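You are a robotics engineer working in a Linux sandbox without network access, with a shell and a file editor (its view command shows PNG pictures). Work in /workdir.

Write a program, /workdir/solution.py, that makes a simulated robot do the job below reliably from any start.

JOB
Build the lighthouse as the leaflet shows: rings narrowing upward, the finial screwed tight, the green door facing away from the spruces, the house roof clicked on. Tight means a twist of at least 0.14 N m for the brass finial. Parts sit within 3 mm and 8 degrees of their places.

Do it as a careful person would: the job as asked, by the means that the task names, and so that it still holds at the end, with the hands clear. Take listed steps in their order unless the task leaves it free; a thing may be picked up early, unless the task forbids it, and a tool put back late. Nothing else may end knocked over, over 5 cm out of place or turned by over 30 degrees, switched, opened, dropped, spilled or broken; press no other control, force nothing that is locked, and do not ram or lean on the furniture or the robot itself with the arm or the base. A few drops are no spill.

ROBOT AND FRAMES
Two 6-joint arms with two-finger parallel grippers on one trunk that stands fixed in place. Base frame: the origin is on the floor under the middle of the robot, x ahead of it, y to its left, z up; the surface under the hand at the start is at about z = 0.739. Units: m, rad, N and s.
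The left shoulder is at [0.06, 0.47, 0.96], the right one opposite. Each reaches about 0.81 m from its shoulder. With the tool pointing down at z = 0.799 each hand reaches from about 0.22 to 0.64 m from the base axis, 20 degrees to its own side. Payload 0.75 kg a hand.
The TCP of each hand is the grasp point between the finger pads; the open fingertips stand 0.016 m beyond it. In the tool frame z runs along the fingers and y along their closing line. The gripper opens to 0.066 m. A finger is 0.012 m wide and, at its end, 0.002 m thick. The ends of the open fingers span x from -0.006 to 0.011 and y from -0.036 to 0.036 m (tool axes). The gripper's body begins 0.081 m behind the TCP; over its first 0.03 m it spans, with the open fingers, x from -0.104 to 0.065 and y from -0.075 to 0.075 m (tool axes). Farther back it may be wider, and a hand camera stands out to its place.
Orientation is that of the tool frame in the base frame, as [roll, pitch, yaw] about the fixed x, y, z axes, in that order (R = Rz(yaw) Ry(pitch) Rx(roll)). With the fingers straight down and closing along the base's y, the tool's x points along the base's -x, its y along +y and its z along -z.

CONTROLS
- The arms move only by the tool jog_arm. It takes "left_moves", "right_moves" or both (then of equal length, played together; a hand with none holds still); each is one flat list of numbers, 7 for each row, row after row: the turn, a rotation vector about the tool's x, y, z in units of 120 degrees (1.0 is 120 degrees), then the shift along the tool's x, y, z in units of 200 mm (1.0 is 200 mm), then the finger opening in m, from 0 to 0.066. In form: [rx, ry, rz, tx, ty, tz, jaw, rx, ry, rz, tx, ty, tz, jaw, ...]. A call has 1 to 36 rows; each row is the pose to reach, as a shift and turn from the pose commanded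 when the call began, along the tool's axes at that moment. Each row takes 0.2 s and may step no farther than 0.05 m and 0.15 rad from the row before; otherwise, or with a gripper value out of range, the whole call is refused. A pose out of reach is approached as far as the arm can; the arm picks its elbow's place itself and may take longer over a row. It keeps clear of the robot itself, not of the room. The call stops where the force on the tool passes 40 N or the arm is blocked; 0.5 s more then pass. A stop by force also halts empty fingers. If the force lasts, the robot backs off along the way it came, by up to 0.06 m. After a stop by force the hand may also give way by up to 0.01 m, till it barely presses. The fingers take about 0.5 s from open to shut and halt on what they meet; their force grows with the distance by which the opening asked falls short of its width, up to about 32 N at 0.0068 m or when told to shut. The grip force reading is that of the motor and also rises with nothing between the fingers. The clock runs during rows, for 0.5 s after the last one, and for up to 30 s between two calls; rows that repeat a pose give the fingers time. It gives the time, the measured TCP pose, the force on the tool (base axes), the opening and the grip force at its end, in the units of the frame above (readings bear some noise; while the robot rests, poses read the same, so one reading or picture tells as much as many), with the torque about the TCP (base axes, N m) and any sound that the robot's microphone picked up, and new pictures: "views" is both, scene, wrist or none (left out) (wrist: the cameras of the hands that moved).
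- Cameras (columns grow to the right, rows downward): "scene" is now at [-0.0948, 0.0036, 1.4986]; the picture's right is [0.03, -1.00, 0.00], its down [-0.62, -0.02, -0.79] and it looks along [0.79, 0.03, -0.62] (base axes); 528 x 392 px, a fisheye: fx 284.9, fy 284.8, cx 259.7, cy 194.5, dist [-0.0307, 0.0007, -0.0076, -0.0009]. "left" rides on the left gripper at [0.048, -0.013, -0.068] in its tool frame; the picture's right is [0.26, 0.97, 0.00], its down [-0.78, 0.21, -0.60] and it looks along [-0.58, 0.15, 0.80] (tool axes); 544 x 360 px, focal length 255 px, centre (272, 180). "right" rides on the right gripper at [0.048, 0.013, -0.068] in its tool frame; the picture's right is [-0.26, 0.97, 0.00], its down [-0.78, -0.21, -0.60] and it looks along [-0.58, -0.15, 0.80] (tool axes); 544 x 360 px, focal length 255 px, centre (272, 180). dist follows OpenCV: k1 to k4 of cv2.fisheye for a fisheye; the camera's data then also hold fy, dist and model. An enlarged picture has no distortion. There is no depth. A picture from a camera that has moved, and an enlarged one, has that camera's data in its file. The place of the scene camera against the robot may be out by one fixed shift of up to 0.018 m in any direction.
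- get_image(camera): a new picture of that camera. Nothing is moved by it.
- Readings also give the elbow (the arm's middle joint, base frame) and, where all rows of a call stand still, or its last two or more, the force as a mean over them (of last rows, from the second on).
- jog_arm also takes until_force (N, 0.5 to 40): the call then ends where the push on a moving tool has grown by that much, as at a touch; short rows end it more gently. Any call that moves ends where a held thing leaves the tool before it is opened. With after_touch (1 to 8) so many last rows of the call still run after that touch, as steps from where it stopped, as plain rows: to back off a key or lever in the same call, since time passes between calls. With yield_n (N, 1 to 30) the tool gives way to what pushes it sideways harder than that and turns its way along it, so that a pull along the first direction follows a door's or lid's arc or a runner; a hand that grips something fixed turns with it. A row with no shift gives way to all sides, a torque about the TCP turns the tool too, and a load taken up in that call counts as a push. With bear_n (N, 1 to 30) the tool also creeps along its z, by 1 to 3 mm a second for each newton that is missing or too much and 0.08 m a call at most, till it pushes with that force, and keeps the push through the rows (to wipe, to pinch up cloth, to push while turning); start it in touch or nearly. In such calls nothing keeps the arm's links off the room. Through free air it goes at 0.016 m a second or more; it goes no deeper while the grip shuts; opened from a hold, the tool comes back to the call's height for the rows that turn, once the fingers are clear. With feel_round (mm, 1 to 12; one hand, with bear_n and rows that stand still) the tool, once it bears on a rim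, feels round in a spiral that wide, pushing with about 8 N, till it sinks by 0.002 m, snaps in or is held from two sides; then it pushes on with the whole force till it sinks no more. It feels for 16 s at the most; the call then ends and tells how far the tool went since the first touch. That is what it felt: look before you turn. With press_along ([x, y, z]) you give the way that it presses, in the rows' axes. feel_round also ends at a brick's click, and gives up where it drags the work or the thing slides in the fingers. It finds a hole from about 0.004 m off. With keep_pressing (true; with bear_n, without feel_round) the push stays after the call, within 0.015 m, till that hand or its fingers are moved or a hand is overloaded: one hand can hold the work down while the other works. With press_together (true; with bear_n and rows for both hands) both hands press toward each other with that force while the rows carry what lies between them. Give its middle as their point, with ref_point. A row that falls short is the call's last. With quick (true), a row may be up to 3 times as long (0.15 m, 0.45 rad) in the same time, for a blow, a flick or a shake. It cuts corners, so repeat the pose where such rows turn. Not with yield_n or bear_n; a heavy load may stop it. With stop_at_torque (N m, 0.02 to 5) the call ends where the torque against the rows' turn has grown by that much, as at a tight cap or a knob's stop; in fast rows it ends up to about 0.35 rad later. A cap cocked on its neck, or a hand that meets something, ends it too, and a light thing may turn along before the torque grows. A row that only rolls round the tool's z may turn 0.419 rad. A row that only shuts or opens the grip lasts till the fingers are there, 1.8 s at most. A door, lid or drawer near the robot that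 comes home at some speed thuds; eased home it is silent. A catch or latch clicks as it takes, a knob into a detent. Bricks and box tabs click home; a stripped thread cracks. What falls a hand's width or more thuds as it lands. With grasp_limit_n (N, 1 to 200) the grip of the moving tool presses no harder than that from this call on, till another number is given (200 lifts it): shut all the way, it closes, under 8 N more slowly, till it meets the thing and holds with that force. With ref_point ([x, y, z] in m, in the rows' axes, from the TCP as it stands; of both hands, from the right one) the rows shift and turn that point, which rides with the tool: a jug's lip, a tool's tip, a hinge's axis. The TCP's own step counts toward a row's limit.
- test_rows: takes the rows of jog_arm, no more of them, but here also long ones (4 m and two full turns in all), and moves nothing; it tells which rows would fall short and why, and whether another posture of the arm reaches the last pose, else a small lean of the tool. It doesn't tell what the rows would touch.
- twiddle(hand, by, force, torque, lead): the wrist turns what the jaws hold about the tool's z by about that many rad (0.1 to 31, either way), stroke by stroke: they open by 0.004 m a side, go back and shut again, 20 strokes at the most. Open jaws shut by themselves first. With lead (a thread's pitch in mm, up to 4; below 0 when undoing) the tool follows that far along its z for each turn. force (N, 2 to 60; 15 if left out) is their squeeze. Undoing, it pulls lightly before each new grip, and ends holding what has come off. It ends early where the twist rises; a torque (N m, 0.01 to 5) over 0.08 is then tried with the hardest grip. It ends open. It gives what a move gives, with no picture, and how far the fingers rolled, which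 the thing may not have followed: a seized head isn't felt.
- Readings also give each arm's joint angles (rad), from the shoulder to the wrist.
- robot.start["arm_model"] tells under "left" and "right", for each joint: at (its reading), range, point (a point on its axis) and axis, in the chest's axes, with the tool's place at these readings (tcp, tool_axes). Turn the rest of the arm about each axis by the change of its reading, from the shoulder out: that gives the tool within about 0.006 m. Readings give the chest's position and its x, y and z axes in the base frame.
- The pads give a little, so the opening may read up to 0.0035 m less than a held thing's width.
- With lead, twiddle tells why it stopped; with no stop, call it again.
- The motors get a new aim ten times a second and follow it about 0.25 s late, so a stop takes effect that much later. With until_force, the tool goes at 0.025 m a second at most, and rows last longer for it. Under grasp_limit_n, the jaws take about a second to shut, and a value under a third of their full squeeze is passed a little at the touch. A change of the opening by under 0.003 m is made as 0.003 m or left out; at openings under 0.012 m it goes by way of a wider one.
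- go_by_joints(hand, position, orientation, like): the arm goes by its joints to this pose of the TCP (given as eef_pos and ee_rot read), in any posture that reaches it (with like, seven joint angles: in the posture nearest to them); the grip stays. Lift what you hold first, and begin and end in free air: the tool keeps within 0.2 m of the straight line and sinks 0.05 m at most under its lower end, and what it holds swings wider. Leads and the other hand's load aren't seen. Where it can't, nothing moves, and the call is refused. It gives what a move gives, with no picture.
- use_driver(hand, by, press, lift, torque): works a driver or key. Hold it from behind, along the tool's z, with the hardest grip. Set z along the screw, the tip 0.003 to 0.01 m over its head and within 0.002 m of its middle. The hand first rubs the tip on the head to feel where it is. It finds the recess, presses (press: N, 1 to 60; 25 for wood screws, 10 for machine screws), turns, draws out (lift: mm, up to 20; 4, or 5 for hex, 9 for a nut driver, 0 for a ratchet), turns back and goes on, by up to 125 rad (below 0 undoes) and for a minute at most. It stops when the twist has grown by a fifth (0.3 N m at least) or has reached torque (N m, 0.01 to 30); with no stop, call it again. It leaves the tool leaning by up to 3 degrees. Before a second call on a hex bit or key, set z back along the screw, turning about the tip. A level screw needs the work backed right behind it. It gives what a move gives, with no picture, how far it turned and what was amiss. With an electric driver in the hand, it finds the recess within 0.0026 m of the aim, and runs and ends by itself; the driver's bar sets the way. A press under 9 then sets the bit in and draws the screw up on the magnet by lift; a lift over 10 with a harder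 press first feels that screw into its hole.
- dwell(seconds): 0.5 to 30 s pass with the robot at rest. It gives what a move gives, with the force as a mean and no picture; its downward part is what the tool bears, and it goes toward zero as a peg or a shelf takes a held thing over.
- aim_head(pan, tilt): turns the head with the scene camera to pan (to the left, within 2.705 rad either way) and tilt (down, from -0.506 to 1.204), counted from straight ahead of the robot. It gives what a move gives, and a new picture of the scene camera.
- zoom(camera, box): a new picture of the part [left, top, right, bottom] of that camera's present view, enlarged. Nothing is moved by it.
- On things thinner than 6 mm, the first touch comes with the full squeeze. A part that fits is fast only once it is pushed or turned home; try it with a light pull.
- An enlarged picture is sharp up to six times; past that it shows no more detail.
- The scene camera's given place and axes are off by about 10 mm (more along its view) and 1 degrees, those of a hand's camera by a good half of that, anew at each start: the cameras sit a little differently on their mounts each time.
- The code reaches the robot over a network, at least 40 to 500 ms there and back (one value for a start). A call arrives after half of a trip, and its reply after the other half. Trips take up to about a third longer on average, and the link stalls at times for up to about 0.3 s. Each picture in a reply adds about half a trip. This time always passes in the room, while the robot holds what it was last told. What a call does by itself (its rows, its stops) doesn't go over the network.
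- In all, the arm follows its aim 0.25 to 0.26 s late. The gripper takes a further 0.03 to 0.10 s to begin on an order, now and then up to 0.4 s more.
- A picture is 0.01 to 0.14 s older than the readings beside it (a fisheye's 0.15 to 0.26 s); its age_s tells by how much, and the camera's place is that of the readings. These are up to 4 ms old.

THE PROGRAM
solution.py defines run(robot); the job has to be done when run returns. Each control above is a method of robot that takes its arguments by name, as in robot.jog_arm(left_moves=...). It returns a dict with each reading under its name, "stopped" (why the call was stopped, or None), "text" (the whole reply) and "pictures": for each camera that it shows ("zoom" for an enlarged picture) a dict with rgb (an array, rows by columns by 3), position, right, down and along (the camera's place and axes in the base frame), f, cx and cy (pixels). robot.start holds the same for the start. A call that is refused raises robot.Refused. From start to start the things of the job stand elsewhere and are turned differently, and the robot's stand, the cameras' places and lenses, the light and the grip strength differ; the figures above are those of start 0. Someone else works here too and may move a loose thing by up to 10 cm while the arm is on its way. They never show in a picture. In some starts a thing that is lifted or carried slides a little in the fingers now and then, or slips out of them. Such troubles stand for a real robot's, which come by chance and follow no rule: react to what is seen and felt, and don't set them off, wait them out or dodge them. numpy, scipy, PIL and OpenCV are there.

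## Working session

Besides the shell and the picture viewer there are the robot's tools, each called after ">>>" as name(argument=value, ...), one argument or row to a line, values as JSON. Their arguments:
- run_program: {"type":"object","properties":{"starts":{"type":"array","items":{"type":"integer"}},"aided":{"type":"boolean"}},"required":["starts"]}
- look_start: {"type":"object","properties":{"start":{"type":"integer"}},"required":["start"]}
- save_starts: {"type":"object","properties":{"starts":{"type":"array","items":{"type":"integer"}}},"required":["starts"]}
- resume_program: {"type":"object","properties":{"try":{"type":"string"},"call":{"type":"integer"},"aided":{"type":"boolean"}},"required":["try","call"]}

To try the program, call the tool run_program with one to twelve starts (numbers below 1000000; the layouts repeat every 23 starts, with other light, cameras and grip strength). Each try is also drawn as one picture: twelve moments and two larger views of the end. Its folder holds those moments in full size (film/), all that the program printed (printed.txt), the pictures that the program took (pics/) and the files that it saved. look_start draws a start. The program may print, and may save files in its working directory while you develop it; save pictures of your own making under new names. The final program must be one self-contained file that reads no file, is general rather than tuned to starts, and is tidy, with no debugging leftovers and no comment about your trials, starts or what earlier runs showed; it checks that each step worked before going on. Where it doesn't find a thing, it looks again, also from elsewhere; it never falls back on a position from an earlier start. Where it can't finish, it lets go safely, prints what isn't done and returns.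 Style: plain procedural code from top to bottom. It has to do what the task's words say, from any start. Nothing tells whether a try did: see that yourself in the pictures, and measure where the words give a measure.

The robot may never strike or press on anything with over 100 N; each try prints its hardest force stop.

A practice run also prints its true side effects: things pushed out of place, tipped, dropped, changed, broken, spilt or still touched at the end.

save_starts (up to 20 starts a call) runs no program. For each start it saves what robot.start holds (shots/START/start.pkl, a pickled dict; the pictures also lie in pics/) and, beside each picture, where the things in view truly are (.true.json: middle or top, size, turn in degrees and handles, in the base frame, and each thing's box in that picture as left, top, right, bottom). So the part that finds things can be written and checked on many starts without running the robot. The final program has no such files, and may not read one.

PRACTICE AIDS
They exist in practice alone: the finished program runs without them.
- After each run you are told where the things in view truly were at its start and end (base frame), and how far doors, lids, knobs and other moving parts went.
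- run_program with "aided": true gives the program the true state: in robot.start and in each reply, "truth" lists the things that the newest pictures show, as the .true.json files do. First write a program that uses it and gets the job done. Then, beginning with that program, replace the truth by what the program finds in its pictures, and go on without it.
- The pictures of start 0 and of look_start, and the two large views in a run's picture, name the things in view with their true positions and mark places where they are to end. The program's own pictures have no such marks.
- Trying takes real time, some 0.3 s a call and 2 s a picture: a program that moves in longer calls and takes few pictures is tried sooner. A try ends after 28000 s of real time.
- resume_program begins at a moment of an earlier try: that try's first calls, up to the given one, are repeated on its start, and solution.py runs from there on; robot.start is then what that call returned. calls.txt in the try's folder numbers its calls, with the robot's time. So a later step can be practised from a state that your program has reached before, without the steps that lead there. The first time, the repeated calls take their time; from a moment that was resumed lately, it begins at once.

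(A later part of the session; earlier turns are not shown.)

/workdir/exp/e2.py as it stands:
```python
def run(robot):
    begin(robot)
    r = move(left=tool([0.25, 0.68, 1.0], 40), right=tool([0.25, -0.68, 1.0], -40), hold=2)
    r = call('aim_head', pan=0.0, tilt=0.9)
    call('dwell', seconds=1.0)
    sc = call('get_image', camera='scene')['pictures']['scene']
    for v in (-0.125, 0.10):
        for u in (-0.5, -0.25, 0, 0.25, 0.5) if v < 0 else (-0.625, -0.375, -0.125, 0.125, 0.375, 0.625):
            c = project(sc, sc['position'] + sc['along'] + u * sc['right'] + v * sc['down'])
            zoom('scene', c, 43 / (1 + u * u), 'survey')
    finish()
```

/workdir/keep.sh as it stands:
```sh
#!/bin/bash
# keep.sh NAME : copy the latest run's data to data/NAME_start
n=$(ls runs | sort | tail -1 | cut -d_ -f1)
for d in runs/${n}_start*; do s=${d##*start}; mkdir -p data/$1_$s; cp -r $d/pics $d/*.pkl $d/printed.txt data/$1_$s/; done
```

>>> run_program(
  starts=[0,1,2,3,4,5,6,7,8,9,10,11],
  aided=true,
)

```text
start 0: the program ran to its end; ended at 12 s after 15 calls; force stops 0; side effects: none; picture: runs/004_start0/film.png
truly, at the start (base frame, m): granite ledge middle [0.473, -0.054, 0.846], turned -55.0 degrees; tower plinth middle [0.434, 0.137, 0.757], turned -179.0 degrees; large red ring middle [0.559, 0.252, 0.766], turned -95.0 degrees; large white ring middle [0.437, 0.394, 0.758], turned -150.0 degrees; medium red ring middle [0.644, 0.14, 0.766], turned -137.0 degrees; medium white ring middle [0.447, 0.23, 0.766], turned 98.0 degrees; small red ring middle [0.68, 0.298, 0.766], turned 96.0 degrees; small white ring middle [0.52, 0.171, 0.766], turned -129.0 degrees; railed gallery middle [0.566, 0.331, 0.765], turned -95.0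 degrees; amber lens middle [0.37, -0.293, 0.75], turned -71.0 degrees; lantern window middle [0.329, -0.409, 0.752], turned 48.0 degrees; lantern dome middle [0.677, 0.225, 0.765], turned 168.0 degrees; keeper house middle [0.485, -0.25, 0.773], turned -55.0 degrees; brick chimney middle [0.362, -0.356, 0.755], turned 102.0 degrees; oil shed middle [0.468, -0.388, 0.773], turned 170.0 degrees; toy spruce middle [0.608, -0.255, 0.779], turned -95.0 degrees
truly, at the end (base frame, m): granite ledge middle [0.473, -0.054, 0.846], turned -55.0 degrees; tower plinth middle [0.434, 0.137, 0.757], turned -179.0 degrees; large red ring middle [0.559, 0.252, 0.766], turned -95.0 degrees; large white ring middle [0.437, 0.394, 0.758], turned -150.0 degrees; medium red ring middle [0.644, 0.14, 0.766], turned -137.0 degrees; medium white ring middle [0.447, 0.23, 0.766], turned 98.0 degrees; small red ring middle [0.68, 0.298, 0.766], turned 96.0 degrees; small white ring middle [0.52, 0.171, 0.766], turned -129.0 degrees; railed gallery middle [0.566, 0.331, 0.765], turned -95.0 degrees; amber lens middle [0.37, -0.293, 0.75], turned -71.0 degrees; lantern window middle [0.329, -0.409, 0.752], turned 48.0 degrees; lantern dome middle [0.677, 0.225, 0.765], turned 168.0 degrees; keeper house middle [0.485, -0.25, 0.773], turned -55.0 degrees; oil shed middle [0.468, -0.388, 0.773], turned 170.0 degrees; toy spruce middle [0.608, -0.255, 0.779], turned -95.0 degrees; toy spruce middle [0.603, -0.311, 0.779], turned -95.0 degrees

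start 1: the program ran to its end; ended at 10 s after 15 calls; force stops 0; side effects: none; picture: runs/004_start1/film.png
truly, at the start (base frame, m): granite ledge middle [0.47, -0.033, 0.844], turned -170.0 degrees; tower plinth middle [0.463, 0.292, 0.759], turned 22.0 degrees; large red ring middle [0.561, 0.297, 0.763], turned 175.0 degrees; large white ring middle [0.4, 0.394, 0.763], turned 41.0 degrees; medium red ring middle [0.613, 0.159, 0.755], turned 167.0 degrees; medium white ring middle [0.379, 0.287, 0.756], turned -101.0 degrees; small red ring middle [0.567, 0.428, 0.755], turned 16.0 degrees; small white ring middle [0.501, 0.182, 0.763], turned -150.0 degrees; railed gallery middle [0.51, 0.372, 0.763], turned -87.0 degrees; amber lens middle [0.368, -0.304, 0.747], turned 19.0 degrees; lantern window middle [0.376, -0.356, 0.749], turned -31.0 degrees; lantern dome middle [0.632, 0.264, 0.763], turned -148.0 degrees; keeper house middle [0.556, -0.192, 0.77], turned -79.0 degrees; brick chimney middle [0.399, -0.404, 0.752], turned -21.0 degrees; oil shed middle [0.678, -0.26, 0.754], turned -21.0 degrees; toy spruce middle [0.63, -0.159, 0.771], turned -32.0 degrees
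truly, at the end (base frame, m): granite ledge middle [0.47, -0.033, 0.844], turned -170.0 degrees; tower plinth middle [0.463, 0.292, 0.759], turned 22.0 degrees; large red ring middle [0.561, 0.297, 0.763], turned 175.0 degrees; large white ring middle [0.4, 0.394, 0.763], turned 41.0 degrees; medium red ring middle [0.613, 0.159, 0.755], turned 167.0 degrees; medium white ring middle [0.379, 0.287, 0.756], turned -101.0 degrees; small red ring middle [0.567, 0.428, 0.755], turned 16.0 degrees; small white ring middle [0.501, 0.182, 0.763], turned -150.0 degrees; railed gallery middle [0.51, 0.372, 0.763], turned -87.0 degrees; amber lens middle [0.368, -0.304, 0.747], turned 19.0 degrees; lantern window middle [0.376, -0.356, 0.749], turned -31.0 degrees; lantern dome middle [0.632, 0.264, 0.763], turned -148.0 degrees; keeper house middle [0.556, -0.192, 0.77], turned -79.0 degrees; oil shed middle [0.678, -0.26, 0.754], turned -21.0 degrees; toy spruce middle [0.63, -0.159, 0.771], turned -32.0 degrees; toy spruce middle [0.469, -0.173, 0.771], turned -41.0 degrees

start 2: the program ran to its end; ended at 9 s after 15 calls; force stops 0; side effects: none; picture: runs/004_start2/film.png
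truly, at the start (base frame, m): granite ledge middle [0.486, 0.019, 0.855], turned -69.0 degrees; tower plinth middle [0.452, 0.216, 0.768], turned -95.0 degrees; large red ring middle [0.546, 0.29, 0.772], turned -95.0 degrees; large white ring middle [0.468, 0.38, 0.772], turned -95.0 degrees; medium red ring middle [0.597, 0.22, 0.772], turned 169.0 degrees; medium white ring middle [0.46, 0.298, 0.772], turned -95.0 degrees; small red ring middle [0.649, 0.374, 0.772], turned -110.0 degrees; small white ring middle [0.538, 0.208, 0.772], turned -95.0 degrees; railed gallery middle [0.382, 0.33, 0.754], turned -23.0 degrees; amber lens middle [0.295, -0.302, 0.756], turned 52.0 degrees; lantern window middle [0.401, -0.337, 0.776], turned -104.0 degrees; lantern dome middle [0.667, 0.279, 0.772], turned -81.0 degrees; keeper house middle [0.469, -0.234, 0.78], turned 59.0 degrees; brick chimney middle [0.316, -0.353, 0.75], turned 79.0 degrees; oil shed middle [0.46, -0.474, 0.759], turned 153.0 degrees; toy spruce middle [0.609, -0.181, 0.781], turned 8.0 degrees
truly, at the end (base frame, m): granite ledge middle [0.486, 0.019, 0.855], turned -69.0 degrees; tower plinth middle [0.452, 0.216, 0.768], turned -95.0 degrees; large red ring middle [0.546, 0.29, 0.772], turned -95.0 degrees; large white ring middle [0.468, 0.38, 0.772], turned -95.0 degrees; medium red ring middle [0.597, 0.22, 0.772], turned 169.0 degrees; medium white ring middle [0.46, 0.298, 0.772], turned -95.0 degrees; small red ring middle [0.649, 0.374, 0.772], turned -110.0 degrees; small white ring middle [0.538, 0.208, 0.772], turned -95.0 degrees; railed gallery middle [0.382, 0.33, 0.754], turned -23.0 degrees; amber lens middle [0.295, -0.302, 0.756], turned 52.0 degrees; lantern window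 middle [0.401, -0.337, 0.776], turned -104.0 degrees; lantern dome middle [0.667, 0.279, 0.772], turned -81.0 degrees; keeper house middle [0.469, -0.234, 0.78], turned 59.0 degrees; brick chimney middle [0.316, -0.353, 0.75], turned 79.0 degrees; oil shed middle [0.46, -0.474, 0.759], turned 153.0 degrees; toy spruce middle [0.609, -0.181, 0.781], turned 8.0 degrees

start 3: the program ran to its end; ended at 10 s after 15 calls; force stops 0; side effects: none; picture: runs/004_start3/film.png
truly, at the start (base frame, m): granite ledge middle [0.499, 0.005, 0.852], turned -91.0 degrees; tower plinth middle [0.419, 0.213, 0.763], turned 71.0 degrees; large red ring middle [0.54, 0.294, 0.767], turned -88.0 degrees; large white ring middle [0.442, 0.384, 0.767], turned -180.0 degrees; medium red ring middle [0.604, 0.216, 0.767], turned 113.0 degrees; medium white ring middle [0.453, 0.291, 0.767], turned -88.0 degrees; small red ring middle [0.657, 0.392, 0.767], turned -57.0 degrees; small white ring middle [0.499, 0.203, 0.767], turned -128.0 degrees; railed gallery middle [0.538, 0.378, 0.767], turned -88.0 degrees; amber lens middle [0.402, -0.365, 0.751], turned -10.0 degrees; lantern window middle [0.398, -0.305, 0.753], turned -82.0 degrees; lantern dome middle [0.631, 0.324, 0.767], turned 90.0 degrees; keeper house middle [0.585, -0.176, 0.775], turned 38.0 degrees; brick chimney middle [0.395, -0.401, 0.756], turned 85.0 degrees; oil shed middle [0.678, -0.448, 0.754], turned -76.0 degrees; toy spruce middle [0.418, -0.176, 0.776], turned 145.0 degrees
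truly, at the end (base frame, m): granite ledge middle [0.499, 0.005, 0.852], turned -91.0 degrees; tower plinth middle [0.419, 0.213, 0.763], turned 71.0 degrees; large red ring middle [0.54, 0.294, 0.767], turned -88.0 degrees; large white ring middle [0.442, 0.384, 0.767], turned -180.0 degrees; medium red ring middle [0.604, 0.216, 0.767], turned 113.0 degrees; medium white ring middle [0.453, 0.291, 0.767], turned -88.0 degrees; small red ring middle [0.657, 0.392, 0.767], turned -57.0 degrees; small white ring middle [0.499, 0.203, 0.767], turned -128.0 degrees; railed gallery middle [0.538, 0.378, 0.767], turned -88.0 degrees; amber lens middle [0.402, -0.365, 0.751], turned -10.0 degrees; lantern window middle [0.398, -0.305, 0.753], turned -82.0 degrees; lantern dome middle [0.631, 0.324, 0.767], turned 90.0 degrees; keeper house middle [0.585, -0.176, 0.775], turned 38.0 degrees; oil shed middle [0.678, -0.448, 0.754], turned -76.0 degrees; toy spruce middle [0.418, -0.176, 0.776], turned 145.0 degrees; toy spruce middle [0.658, -0.257, 0.782], turned -88.0 degrees

start 4: the program ran to its end; ended at 9 s after 15 calls; force stops 0; side effects: none; picture: runs/004_start4/film.png
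truly, at the start (base frame, m): granite ledge middle [0.528, 0.065, 0.852], turned -36.0 degrees; tower plinth middle [0.442, 0.299, 0.769], turned 13.0 degrees; large red ring middle [0.533, 0.373, 0.773], turned -85.0 degrees; large white ring middle [0.403, 0.506, 0.765], turned 115.0 degrees; medium red ring middle [0.614, 0.28, 0.773], turned -87.0 degrees; medium white ring middle [0.394, 0.373, 0.757], turned 149.0 degrees; small red ring middle [0.686, 0.488, 0.766], turned 89.0 degrees; small white ring middle [0.532, 0.269, 0.773], turned -113.0 degrees; railed gallery middle [0.52, 0.464, 0.773], turned 107.0 degrees; amber lens middle [0.442, -0.169, 0.775], turned -29.0 degrees; lantern window middle [0.398, -0.254, 0.76], turned 83.0 degrees; lantern dome middle [0.647, 0.375, 0.773], turned 20.0 degrees; keeper house middle [0.488, -0.243, 0.78], turned -46.0 degrees; brick chimney middle [0.37, -0.188, 0.763], turned -6.0 degrees; oil shed middle [0.613, -0.309, 0.781], turned 62.0 degrees; toy spruce middle [0.691, -0.13, 0.769], turned 94.0 degrees
truly, at the end (base frame, m): granite ledge middle [0.528, 0.065, 0.852], turned -36.0 degrees; tower plinth middle [0.442, 0.299, 0.769], turned 13.0 degrees; large red ring middle [0.533, 0.373, 0.773], turned -85.0 degrees; large white ring middle [0.403, 0.506, 0.765], turned 115.0 degrees; medium red ring middle [0.614, 0.28, 0.773], turned -87.0 degrees; medium white ring middle [0.394, 0.373, 0.757], turned 149.0 degrees; small red ring middle [0.686, 0.488, 0.766], turned 89.0 degrees; small white ring middle [0.532, 0.269, 0.773], turned -113.0 degrees; railed gallery middle [0.52, 0.464, 0.773], turned 107.0 degrees; amber lens middle [0.442, -0.169, 0.775], turned -29.0 degrees; lantern window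 middle [0.398, -0.254, 0.76], turned 83.0 degrees; lantern dome middle [0.647, 0.375, 0.773], turned 20.0 degrees; keeper house middle [0.488, -0.243, 0.78], turned -46.0 degrees; oil shed middle [0.613, -0.309, 0.781], turned 62.0 degrees; toy spruce middle [0.691, -0.13, 0.769], turned 94.0 degrees; toy spruce middle [0.635, -0.177, 0.787], turned -90.0 degrees

start 5: the program ran to its end; ended at 9 s after 15 calls; force stops 0; side effects: none; picture: runs/004_start5/film.png
truly, at the start (base frame, m): granite ledge middle [0.477, -0.001, 0.848], turned 2.0 degrees; tower plinth middle [0.369, 0.158, 0.751], turned 117.0 degrees; large red ring middle [0.565, 0.307, 0.763], turned 108.0 degrees; large white ring middle [0.342, 0.449, 0.746], turned 64.0 degrees; medium red ring middle [0.612, 0.228, 0.763], turned -99.0 degrees; medium white ring middle [0.341, 0.29, 0.746], turned 105.0 degrees; small red ring middle [0.598, 0.383, 0.763], turned 152.0 degrees; small white ring middle [0.489, 0.214, 0.763], turned 138.0 degrees; railed gallery middle [0.315, 0.365, 0.745], turned 96.0 degrees; amber lens middle [0.393, -0.233, 0.765], turned -86.0 degrees; lantern window middle [0.448, -0.274, 0.767], turned -155.0 degrees; lantern dome middle [0.423, 0.305, 0.763], turned -30.0 degrees; keeper house middle [0.541, -0.194, 0.771], turned -87.0 degrees; brick chimney middle [0.367, -0.275, 0.752], turned 12.0 degrees; oil shed middle [0.611, -0.448, 0.749], turned -178.0 degrees; toy spruce middle [0.615, -0.18, 0.778], turned -87.0 degrees
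truly, at the end (base frame, m): granite ledge middle [0.477, -0.001, 0.848], turned 2.0 degrees; tower plinth middle [0.369, 0.158, 0.751], turned 117.0 degrees; large red ring middle [0.565, 0.307, 0.763], turned 108.0 degrees; large white ring middle [0.342, 0.449, 0.746], turned 64.0 degrees; medium red ring middle [0.612, 0.228, 0.763], turned -99.0 degrees; medium white ring middle [0.341, 0.29, 0.746], turned 105.0 degrees; small red ring middle [0.598, 0.383, 0.763], turned 152.0 degrees; small white ring middle [0.489, 0.214, 0.763], turned 138.0 degrees; railed gallery middle [0.315, 0.365, 0.745], turned 96.0 degrees; amber lens middle [0.393, -0.233, 0.765], turned -86.0 degrees; lantern window middle [0.448, -0.274, 0.767], turned -155.0 degrees; lantern dome middle [0.423, 0.305, 0.763], turned -30.0 degrees; keeper house middle [0.541, -0.194, 0.771], turned -87.0 degrees; brick chimney middle [0.367, -0.275, 0.752], turned 12.0 degrees; oil shed middle [0.611, -0.448, 0.749], turned -178.0 degrees; toy spruce middle [0.615, -0.18, 0.778], turned -87.0 degrees

start 6: the program ran to its end; ended at 16 s after 15 calls; force stops 0; side effects: none; picture: runs/004_start6/film.png
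truly, at the start (base frame, m): granite ledge middle [0.503, -0.015, 0.86], turned 93.0 degrees; tower plinth middle [0.444, 0.196, 0.772], turned -89.0 degrees; large red ring middle [0.529, 0.281, 0.777], turned -89.0 degrees; large white ring middle [0.388, 0.424, 0.759], turned 5.0 degrees; medium red ring middle [0.638, 0.147, 0.77], turned -105.0 degrees; medium white ring middle [0.39, 0.278, 0.771], turned 116.0 degrees; small red ring middle [0.68, 0.361, 0.768], turned 98.0 degrees; small white ring middle [0.531, 0.198, 0.777], turned -89.0 degrees; railed gallery middle [0.527, 0.363, 0.776], turned -89.0 degrees; amber lens middle [0.381, -0.287, 0.76], turned -15.0 degrees; lantern window middle [0.387, -0.357, 0.762], turned 173.0 degrees; lantern dome middle [0.648, 0.292, 0.776], turned -151.0 degrees; keeper house middle [0.482, -0.287, 0.784], turned 42.0 degrees; brick chimney middle [0.453, -0.354, 0.783], turned -143.0 degrees; oil shed middle [0.621, -0.399, 0.784], turned 103.0 degrees; toy spruce middle [0.507, -0.173, 0.769], turned 155.0 degrees
truly, at the end (base frame, m): granite ledge middle [0.503, -0.015, 0.86], turned 93.0 degrees; tower plinth middle [0.444, 0.196, 0.772], turned -89.0 degrees; large red ring middle [0.529, 0.281, 0.777], turned -89.0 degrees; large white ring middle [0.388, 0.424, 0.759], turned 5.0 degrees; medium red ring middle [0.638, 0.147, 0.77], turned -105.0 degrees; medium white ring middle [0.39, 0.278, 0.771], turned 116.0 degrees; small red ring middle [0.68, 0.361, 0.768], turned 98.0 degrees; small white ring middle [0.531, 0.198, 0.777], turned -89.0 degrees; railed gallery middle [0.527, 0.363, 0.776], turned -89.0 degrees; amber lens middle [0.381, -0.287, 0.76], turned -15.0 degrees; lantern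 window middle [0.387, -0.357, 0.762], turned 173.0 degrees; lantern dome middle [0.648, 0.292, 0.776], turned -151.0 degrees; keeper house middle [0.482, -0.287, 0.784], turned 42.0 degrees; oil shed middle [0.621, -0.399, 0.784], turned 103.0 degrees; toy spruce middle [0.507, -0.173, 0.769], turned 155.0 degrees; toy spruce middle [0.595, -0.174, 0.785], turned 84.0 degrees

start 7: the program ran to its end; ended at 10 s after 15 calls; force stops 0; side effects: none; picture: runs/004_start7/film.png
truly, at the start (base frame, m): granite ledge middle [0.493, -0.015, 0.846], turned -86.0 degrees; tower plinth middle [0.437, 0.174, 0.762], turned 111.0 degrees; large red ring middle [0.484, 0.274, 0.766], turned 10.0 degrees; large white ring middle [0.423, 0.381, 0.766], turned 162.0 degrees; medium red ring middle [0.629, 0.154, 0.761], turned -9.0 degrees; medium white ring middle [0.379, 0.261, 0.749], turned 102.0 degrees; small red ring middle [0.63, 0.389, 0.766], turned 153.0 degrees; small white ring middle [0.534, 0.163, 0.766], turned 142.0 degrees; railed gallery middle [0.501, 0.367, 0.765], turned 96.0 degrees; amber lens middle [0.462, -0.334, 0.767], turned 153.0 degrees; lantern window middle [0.437, -0.283, 0.769], turned 37.0 degrees; lantern dome middle [0.572, 0.297, 0.765], turned -33.0 degrees; keeper house middle [0.532, -0.216, 0.773], turned 76.0 degrees; brick chimney middle [0.383, -0.282, 0.755], turned 180.0 degrees; oil shed middle [0.639, -0.391, 0.773], turned -30.0 degrees; toy spruce middle [0.652, -0.16, 0.774], turned 90.0 degrees
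truly, at the end (base frame, m): granite ledge middle [0.493, -0.015, 0.846], turned -86.0 degrees; tower plinth middle [0.437, 0.174, 0.762], turned 111.0 degrees; large red ring middle [0.484, 0.274, 0.766], turned 10.0 degrees; large white ring middle [0.423, 0.381, 0.766], turned 162.0 degrees; medium red ring middle [0.629, 0.154, 0.761], turned -9.0 degrees; medium white ring middle [0.379, 0.261, 0.749], turned 102.0 degrees; small red ring middle [0.63, 0.389, 0.766], turned 153.0 degrees; small white ring middle [0.534, 0.163, 0.766], turned 142.0 degrees; railed gallery middle [0.501, 0.367, 0.765], turned 96.0 degrees; amber lens middle [0.462, -0.334, 0.767], turned 153.0 degrees; lantern window middle [0.437, -0.283, 0.769], turned 37.0 degrees; lantern dome middle [0.572, 0.297, 0.765], turned -33.0 degrees; keeper house middle [0.532, -0.216, 0.773], turned 76.0 degrees; oil shed middle [0.639, -0.391, 0.773], turned -30.0 degrees; toy spruce middle [0.652, -0.16, 0.774], turned 90.0 degrees; toy spruce middle [0.635, -0.275, 0.779], turned -89.0 degrees

start 8: the program ran to its end; ended at 12 s after 15 calls; force stops 0; side effects: none; picture: runs/004_start8/film.png
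truly, at the start (base frame, m): granite ledge middle [0.5, -0.133, 0.848], turned -97.0 degrees; tower plinth middle [0.439, 0.104, 0.765], turned -94.0 degrees; large red ring middle [0.518, 0.142, 0.769], turned -153.0 degrees; large white ring middle [0.449, 0.31, 0.763], turned 142.0 degrees; medium red ring middle [0.59, 0.041, 0.762], turned -110.0 degrees; medium white ring middle [0.379, 0.211, 0.752], turned -54.0 degrees; small red ring middle [0.618, 0.308, 0.761], turned -5.0 degrees; small white ring middle [0.413, 0.044, 0.752], turned -83.0 degrees; railed gallery middle [0.531, 0.253, 0.768], turned -94.0 degrees; amber lens middle [0.343, -0.315, 0.754], turned -11.0 degrees; lantern window middle [0.304, -0.461, 0.755], turned -111.0 degrees; lantern dome middle [0.619, 0.209, 0.768], turned -126.0 degrees; keeper house middle [0.471, -0.305, 0.776], turned 33.0 degrees; brick chimney middle [0.349, -0.408, 0.758], turned 116.0 degrees; oil shed middle [0.433, -0.57, 0.756], turned 168.0 degrees; toy spruce middle [0.611, -0.283, 0.777], turned -154.0 degrees
truly, at the end (base frame, m): granite ledge middle [0.5, -0.133, 0.848], turned -97.0 degrees; tower plinth middle [0.439, 0.104, 0.765], turned -94.0 degrees; large red ring middle [0.518, 0.142, 0.769], turned -153.0 degrees; large white ring middle [0.449, 0.31, 0.763], turned 142.0 degrees; medium red ring middle [0.59, 0.041, 0.762], turned -110.0 degrees; medium white ring middle [0.379, 0.211, 0.752], turned -54.0 degrees; small red ring middle [0.618, 0.308, 0.761], turned -5.0 degrees; small white ring middle [0.413, 0.044, 0.752], turned -83.0 degrees; railed gallery middle [0.531, 0.253, 0.768], turned -94.0 degrees; amber lens middle [0.343, -0.315, 0.754], turned -11.0 degrees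; lantern window middle [0.304, -0.461, 0.755], turned -111.0 degrees; lantern dome middle [0.619, 0.209, 0.768], turned -126.0 degrees; keeper house middle [0.471, -0.305, 0.776], turned 33.0 degrees; brick chimney middle [0.349, -0.408, 0.758], turned 116.0 degrees; oil shed middle [0.433, -0.57, 0.756], turned 168.0 degrees; toy spruce middle [0.611, -0.283, 0.777], turned -154.0 degrees

start 9: the program ran to its end; ended at 9 s after 15 calls; force stops 0; side effects: none; picture: runs/004_start9/film.png
truly, at the start (base frame, m): granite ledge middle [0.526, -0.009, 0.849], turned -84.0 degrees; tower plinth middle [0.417, 0.185, 0.761], turned -28.0 degrees; large red ring middle [0.533, 0.289, 0.766], turned -5.0 degrees; large white ring middle [0.429, 0.427, 0.748], turned -108.0 degrees; medium red ring middle [0.623, 0.189, 0.766], turned 125.0 degrees; medium white ring middle [0.413, 0.262, 0.766], turned -78.0 degrees; small red ring middle [0.599, 0.394, 0.766], turned -91.0 degrees; small white ring middle [0.547, 0.219, 0.766], turned -11.0 degrees; railed gallery middle [0.516, 0.369, 0.765], turned -84.0 degrees; amber lens middle [0.396, -0.35, 0.75], turned 8.0 degrees; lantern window middle [0.417, -0.277, 0.752], turned -74.0 degrees; lantern dome middle [0.611, 0.296, 0.765], turned -84.0 degrees; keeper house middle [0.58, -0.148, 0.757], turned -176.0 degrees; brick chimney middle [0.481, -0.32, 0.772], turned -178.0 degrees; oil shed middle [0.517, -0.472, 0.753], turned 100.0 degrees; toy spruce middle [0.726, -0.208, 0.755], turned -26.0 degrees
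truly, at the end (base frame, m): granite ledge middle [0.526, -0.009, 0.849], turned -84.0 degrees; tower plinth middle [0.417, 0.185, 0.761], turned -28.0 degrees; large red ring middle [0.533, 0.289, 0.766], turned -5.0 degrees; large white ring middle [0.429, 0.427, 0.748], turned -108.0 degrees; medium red ring middle [0.623, 0.189, 0.766], turned 125.0 degrees; medium white ring middle [0.413, 0.262, 0.766], turned -78.0 degrees; small red ring middle [0.599, 0.394, 0.766], turned -91.0 degrees; small white ring middle [0.547, 0.219, 0.766], turned -11.0 degrees; railed gallery middle [0.516, 0.369, 0.765], turned -84.0 degrees; amber lens middle [0.396, -0.35, 0.75], turned 8.0 degrees; lantern window middle [0.417, -0.277, 0.752], turned -74.0 degrees; lantern dome middle [0.611, 0.296, 0.765], turned -84.0 degrees; keeper house middle [0.58, -0.148, 0.757], turned -176.0 degrees; oil shed middle [0.517, -0.472, 0.753], turned 100.0 degrees; toy spruce middle [0.726, -0.208, 0.755], turned -26.0 degrees; toy spruce middle [0.679, -0.267, 0.78], turned -84.0 degrees

start 10: the program ran to its end; ended at 10 s after 15 calls; force stops 0; side effects: none; picture: runs/004_start10/film.png
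truly, at the start (base frame, m): granite ledge middle [0.572, 0.049, 0.842], turned 90.0 degrees; tower plinth middle [0.396, 0.229, 0.749], turned 112.0 degrees; large red ring middle [0.522, 0.373, 0.762], turned -88.0 degrees; large white ring middle [0.408, 0.517, 0.745], turned 162.0 degrees; medium red ring middle [0.63, 0.351, 0.762], turned 177.0 degrees; medium white ring middle [0.4, 0.376, 0.762], turned -71.0 degrees; small red ring middle [0.626, 0.488, 0.762], turned 165.0 degrees; small white ring middle [0.524, 0.293, 0.762], turned -88.0 degrees; railed gallery middle [0.519, 0.452, 0.761], turned -88.0 degrees; amber lens middle [0.446, -0.298, 0.763], turned -179.0 degrees; lantern window middle [0.443, -0.196, 0.765], turned -88.0 degrees; lantern dome middle [0.531, 0.233, 0.744], turned -173.0 degrees; keeper house middle [0.451, -0.125, 0.769], turned 175.0 degrees; brick chimney middle [0.377, -0.134, 0.751], turned -168.0 degrees; oil shed middle [0.567, -0.367, 0.749], turned -76.0 degrees; toy spruce middle [0.631, -0.124, 0.775], turned -88.0 degrees
truly, at the end (base frame, m): granite ledge middle [0.572, 0.049, 0.842], turned 90.0 degrees; tower plinth middle [0.396, 0.229, 0.749], turned 112.0 degrees; large red ring middle [0.522, 0.373, 0.762], turned -88.0 degrees; large white ring middle [0.408, 0.517, 0.745], turned 162.0 degrees; medium red ring middle [0.63, 0.351, 0.762], turned 177.0 degrees; medium white ring middle [0.4, 0.376, 0.762], turned -71.0 degrees; small red ring middle [0.626, 0.488, 0.762], turned 165.0 degrees; small white ring middle [0.524, 0.293, 0.762], turned -88.0 degrees; railed gallery middle [0.519, 0.452, 0.761], turned -88.0 degrees; amber lens middle [0.446, -0.298, 0.763], turned -179.0 degrees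; lantern window middle [0.443, -0.196, 0.765], turned -88.0 degrees; lantern dome middle [0.531, 0.233, 0.744], turned -173.0 degrees; keeper house middle [0.451, -0.125, 0.769], turned 175.0 degrees; oil shed middle [0.567, -0.367, 0.749], turned -76.0 degrees; toy spruce middle [0.631, -0.124, 0.775], turned -88.0 degrees; toy spruce middle [0.632, -0.181, 0.775], turned -88.0 degrees

start 11: the program ran to its end; ended at 9 s after 15 calls; force stops 0; side effects: none; picture: runs/004_start11/film.png
truly, at the start (base frame, m): granite ledge middle [0.477, -0.054, 0.859], turned -1.0 degrees; tower plinth middle [0.408, 0.177, 0.77], turned -18.0 degrees; large red ring middle [0.53, 0.26, 0.774], turned -93.0 degrees; large white ring middle [0.416, 0.358, 0.774], turned 86.0 degrees; medium red ring middle [0.604, 0.231, 0.774], turned 60.0 degrees; medium white ring middle [0.411, 0.268, 0.774], turned 112.0 degrees; small red ring middle [0.678, 0.335, 0.767], turned 93.0 degrees; small white ring middle [0.58, 0.109, 0.756], turned 16.0 degrees; railed gallery middle [0.536, 0.343, 0.774], turned -93.0 degrees; amber lens middle [0.316, -0.362, 0.758], turned 36.0 degrees; lantern window middle [0.34, -0.248, 0.76], turned -118.0 degrees; lantern dome middle [0.508, 0.148, 0.774], turned -7.0 degrees; keeper house middle [0.461, -0.298, 0.782], turned -111.0 degrees; brick chimney middle [0.352, -0.373, 0.763], turned -78.0 degrees; oil shed middle [0.549, -0.515, 0.759], turned -167.0 degrees; toy spruce middle [0.513, -0.166, 0.765], turned 157.0 degrees
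truly, at the end (base frame, m): granite ledge middle [0.477, -0.054, 0.859], turned -1.0 degrees; tower plinth middle [0.408, 0.177, 0.77], turned -18.0 degrees; large red ring middle [0.53, 0.26, 0.774], turned -93.0 degrees; large white ring middle [0.416, 0.358, 0.774], turned 86.0 degrees; medium red ring middle [0.604, 0.231, 0.774], turned 60.0 degrees; medium white ring middle [0.411, 0.268, 0.774], turned 112.0 degrees; small red ring middle [0.678, 0.335, 0.767], turned 93.0 degrees; small white ring middle [0.58, 0.109, 0.756], turned 16.0 degrees; railed gallery middle [0.536, 0.343, 0.774], turned -93.0 degrees; amber lens middle [0.316, -0.362, 0.758], turned 36.0 degrees; lantern window middle [0.34, -0.248, 0.76], turned -118.0 degrees; lantern dome middle [0.508, 0.148, 0.774], turned -7.0 degrees; keeper house middle [0.461, -0.298, 0.782], turned -111.0 degrees; brick chimney middle [0.352, -0.373, 0.763], turned -78.0 degrees; oil shed middle [0.549, -0.515, 0.759], turned -167.0 degrees; toy spruce middle [0.513, -0.166, 0.765], turned 157.0 degrees
```

```bash
cd /workdir; ./keep.sh sv; cat > dl.py <<'EOF'
import pickle, json, glob, os
import numpy as np
from PIL import Image
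def load(d):
    L = pickle.load(open(d + '/log.pkl', 'rb'))
    for i, (name, kw, r, dt) in enumerate(L):
        for c, p in r.get('pictures', {}).items():
            f = f'{d}/pics/{i:03d}_{c}.png'
            if os.path.exists(f): p['rgb'] = np.array(Image.open(f).convert('RGB'))
    return L
EOF
cat > tmp/s2.py <<'EOF'
import sys; sys.path.insert(0,'.')
from dl import *
import cv2
ims=[]
for s in range(12):
    L=load(f'data/sv_{s}')
    F=640; W,H=int(1.36*F),int(0.46*F); cx,cy=0.64*F,0.26*F
    M=np.zeros((H,W,3),np.uint8)
    names={}
    for name,kw,r,dt in L:
        for t in r.get('truth',[]): names[(t['name'],tuple(t['centre']))]=t
        if kw.get('tag')=='survey':
            p=r['pictures']['zoom']; k=F/p['f']
            A=np.array([[k,0,cx-k*p['cx']],[0,k,cy-k*p['cy']]])
            w=cv2.warpAffine(cv2.GaussianBlur(p['rgb'],(0,0),0.8),A,(W,H)); m=cv2.warpAffine(np.ones((528,528),np.float32),A,(W,H))>0.999
            M[m]=w[m]
    cv2.putText(M,str(s),(5,25),0,1,(255,255,0),2)
    ims.append(M)
    print(s,[(t['name'],t['size'],t['tilt']) for t in names.values() if not any(k in t['name'] for k in ('ring','ledge','plinth','gallery','lens','lantern','keeper','chimney','shed'))])
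Image.fromarray(np.vstack([np.hstack(ims[i:i+2]) for i in range(0,12,2)])).save('tmp/a.png')
EOF
python3 tmp/s2.py
```

```text
0 [('toy spruce', [0.026, 0.026, 0.07], 0)]
1 [('toy spruce', [0.027, 0.027, 0.07], 0)]
2 [('toy spruce', [0.027, 0.027, 0.072], 0)]
3 [('toy spruce', [0.028, 0.028, 0.074], 0)]
4 [('toy spruce', [0.026, 0.026, 0.069], 53)]
5 [('toy spruce', [0.028, 0.028, 0.073], 0)]Traceback (most recent call last):
  File "/workdir/tmp/s2.py", line 15, in <module>
    w=cv2.warpAffine(cv2.GaussianBlur(p['rgb'],(0,0),0.8),A,(W,H)); m=cv2.warpAffine(np.ones((528,528),np.float32),A,(W,H))>0.999
                                      ~^^^^^^^
KeyError: 'rgb'
```

View /workdir/tmp/a.png

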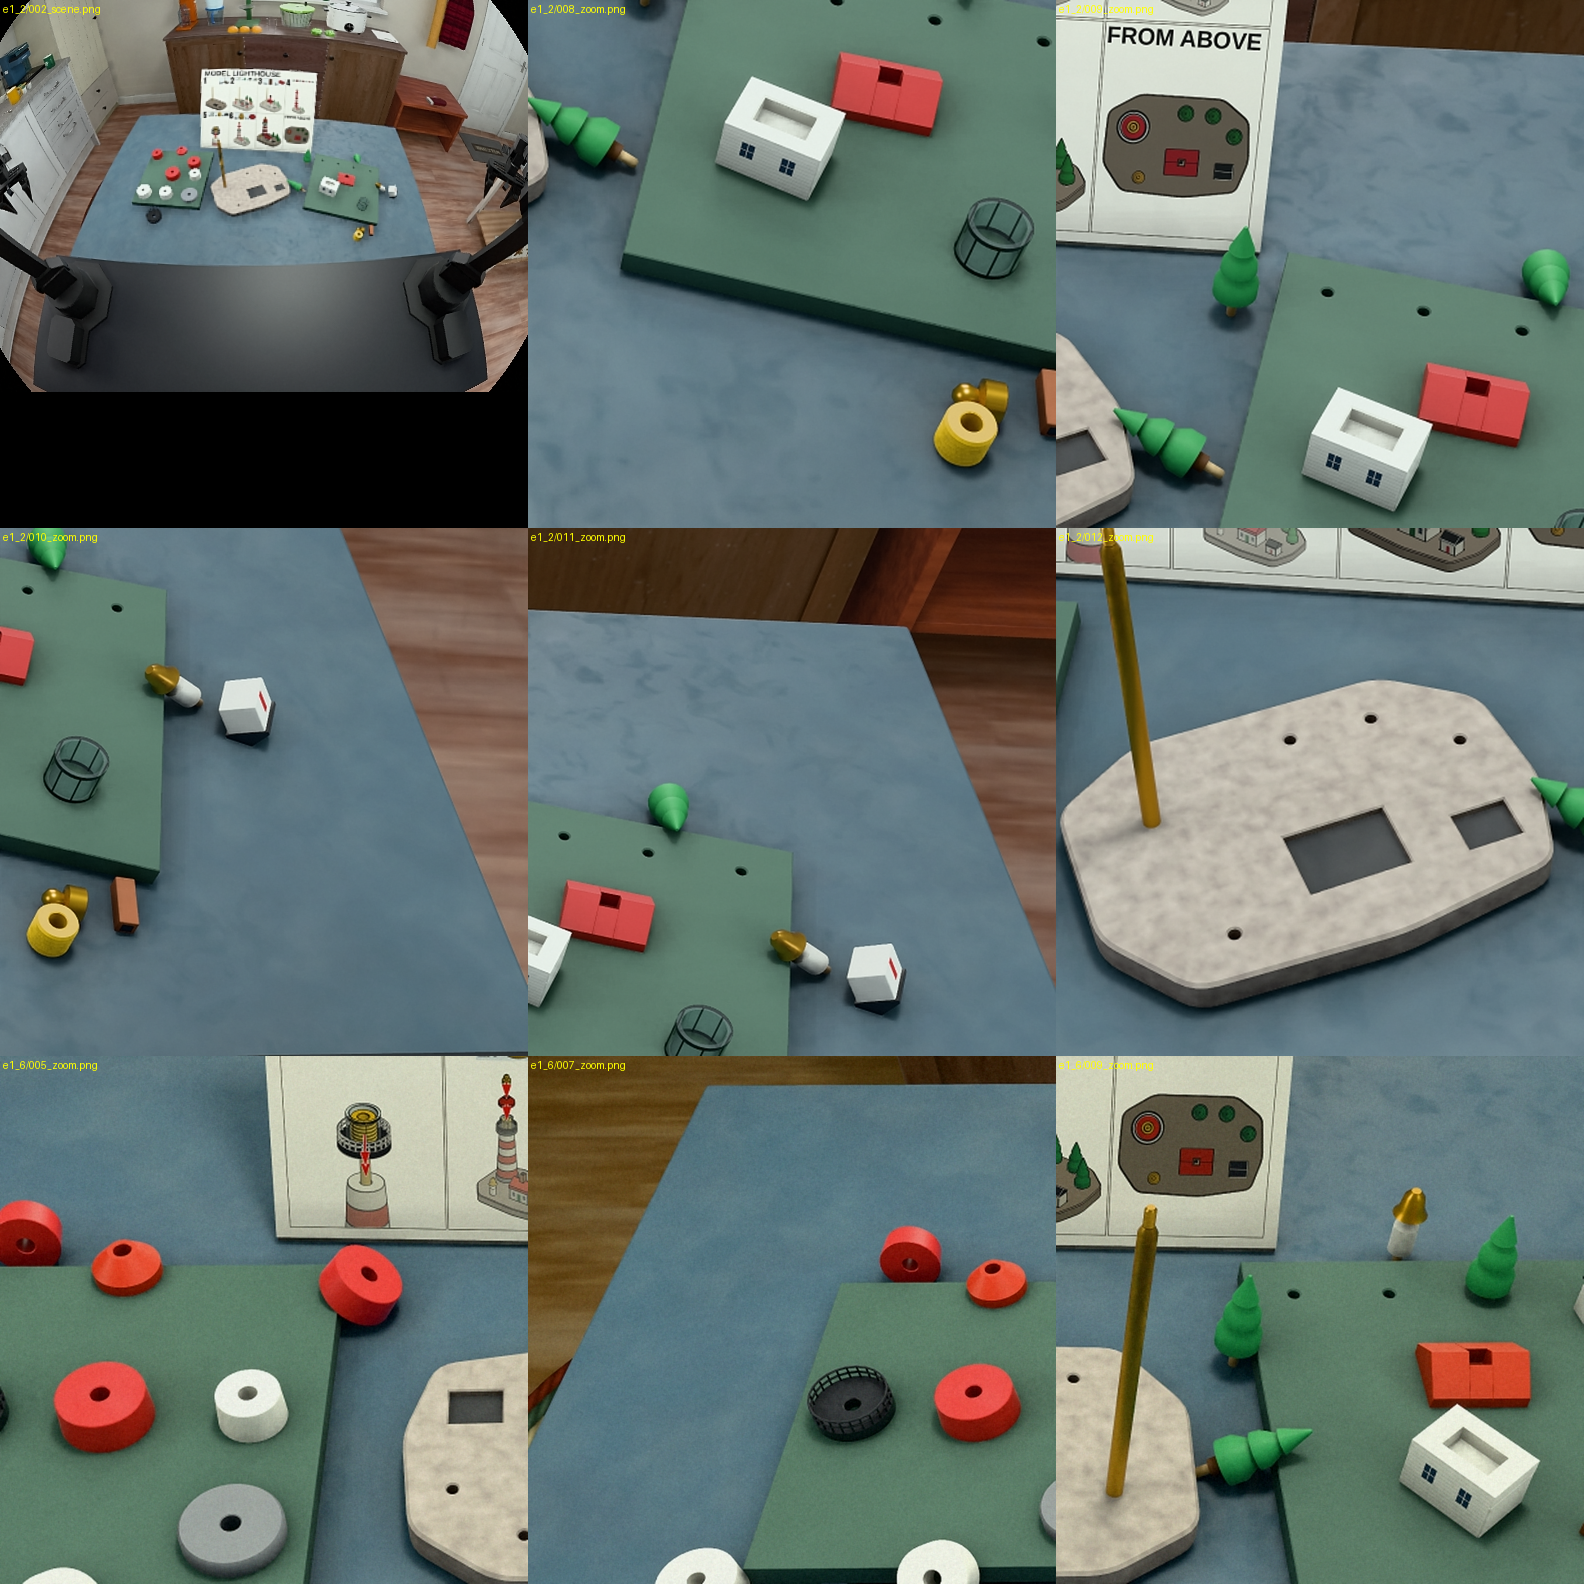

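```bash
cd /workdir; for s in 5 6 7 11; do ls runs/004_start$s/pics | grep png | tr '\n' ' '; echo; done; ls data/sv_6/pics | grep png | tr '\n' ' '; df -h . | tail -1; du -sh runs data
```

```text
000_left.png 000_right.png 000_scene.png 002_scene.png 004_scene.png 005_zoom.png 006_zoom.png 007_zoom.png 008_zoom.png 009_zoom.png 010_zoom.png 011_zoom.png 012_zoom.png 013_zoom.png 014_zoom.png 015_zoom.png 
000_left.png 000_right.png 000_scene.png 002_scene.png 004_scene.png 005_zoom.png 006_zoom.png 007_zoom.png 008_zoom.png 009_zoom.png 010_zoom.png 011_zoom.png 012_zoom.png 014_zoom.png 015_zoom.png 016_zoom.png 
000_left.png 000_right.png 000_scene.png 002_scene.png 004_scene.png 005_zoom.png 006_zoom.png 007_zoom.png 008_zoom.png 009_zoom.png 010_zoom.png 011_zoom.png 012_zoom.png 013_zoom.png 014_zoom.png 015_zoom.png 
000_left.png 000_right.png 000_scene.png 002_scene.png 004_scene.png 005_zoom.png 006_zoom.png 007_zoom.png 008_zoom.png 009_zoom.png 010_zoom.png 011_zoom.png 012_zoom.png 013_zoom.png 014_zoom.png 015_zoom.png 
000_left.png 000_right.png 000_scene.png 002_scene.png 004_scene.png 005_zoom.png 006_zoom.png 007_zoom.png 008_zoom.png 009_zoom.png 010_zoom.png 011_zoom.png 012_zoom.png 014_zoom.png 015_zoom.png 016_zoom.png /dev/vda        252G  1.7G   80G   3% /
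148M	runs
80M	data
```

```bash
cd /workdir; cat > dl.py <<'EOF'
import pickle, json, glob, os
import numpy as np
from PIL import Image
def load(d, rgb=True):
    L = pickle.load(open(d + '/log.pkl', 'rb'))
    files = {}
    for f in sorted(glob.glob(d + '/pics/*.png'), key=lambda f: int(os.path.basename(f).split('_')[0])):
        files.setdefault(f.split('_')[-1][:-4], []).append(f)
    for i, (name, kw, r, dt) in enumerate(L):
        for c, p in r.get('pictures', {}).items():
            p['file'] = files[c].pop(0)
            if rgb: p['rgb'] = np.array(Image.open(p['file']).convert('RGB'))
    return L
EOF
python3 tmp/s2.py >/dev/null && echo ok; cat runs/004_start6/calls.txt | tail -5
```

```text
ok
11 13.2 s zoom
12 13.9 s zoom
13 14.5 s zoom
14 15.2 s zoom
15 15.8 s zoom
```

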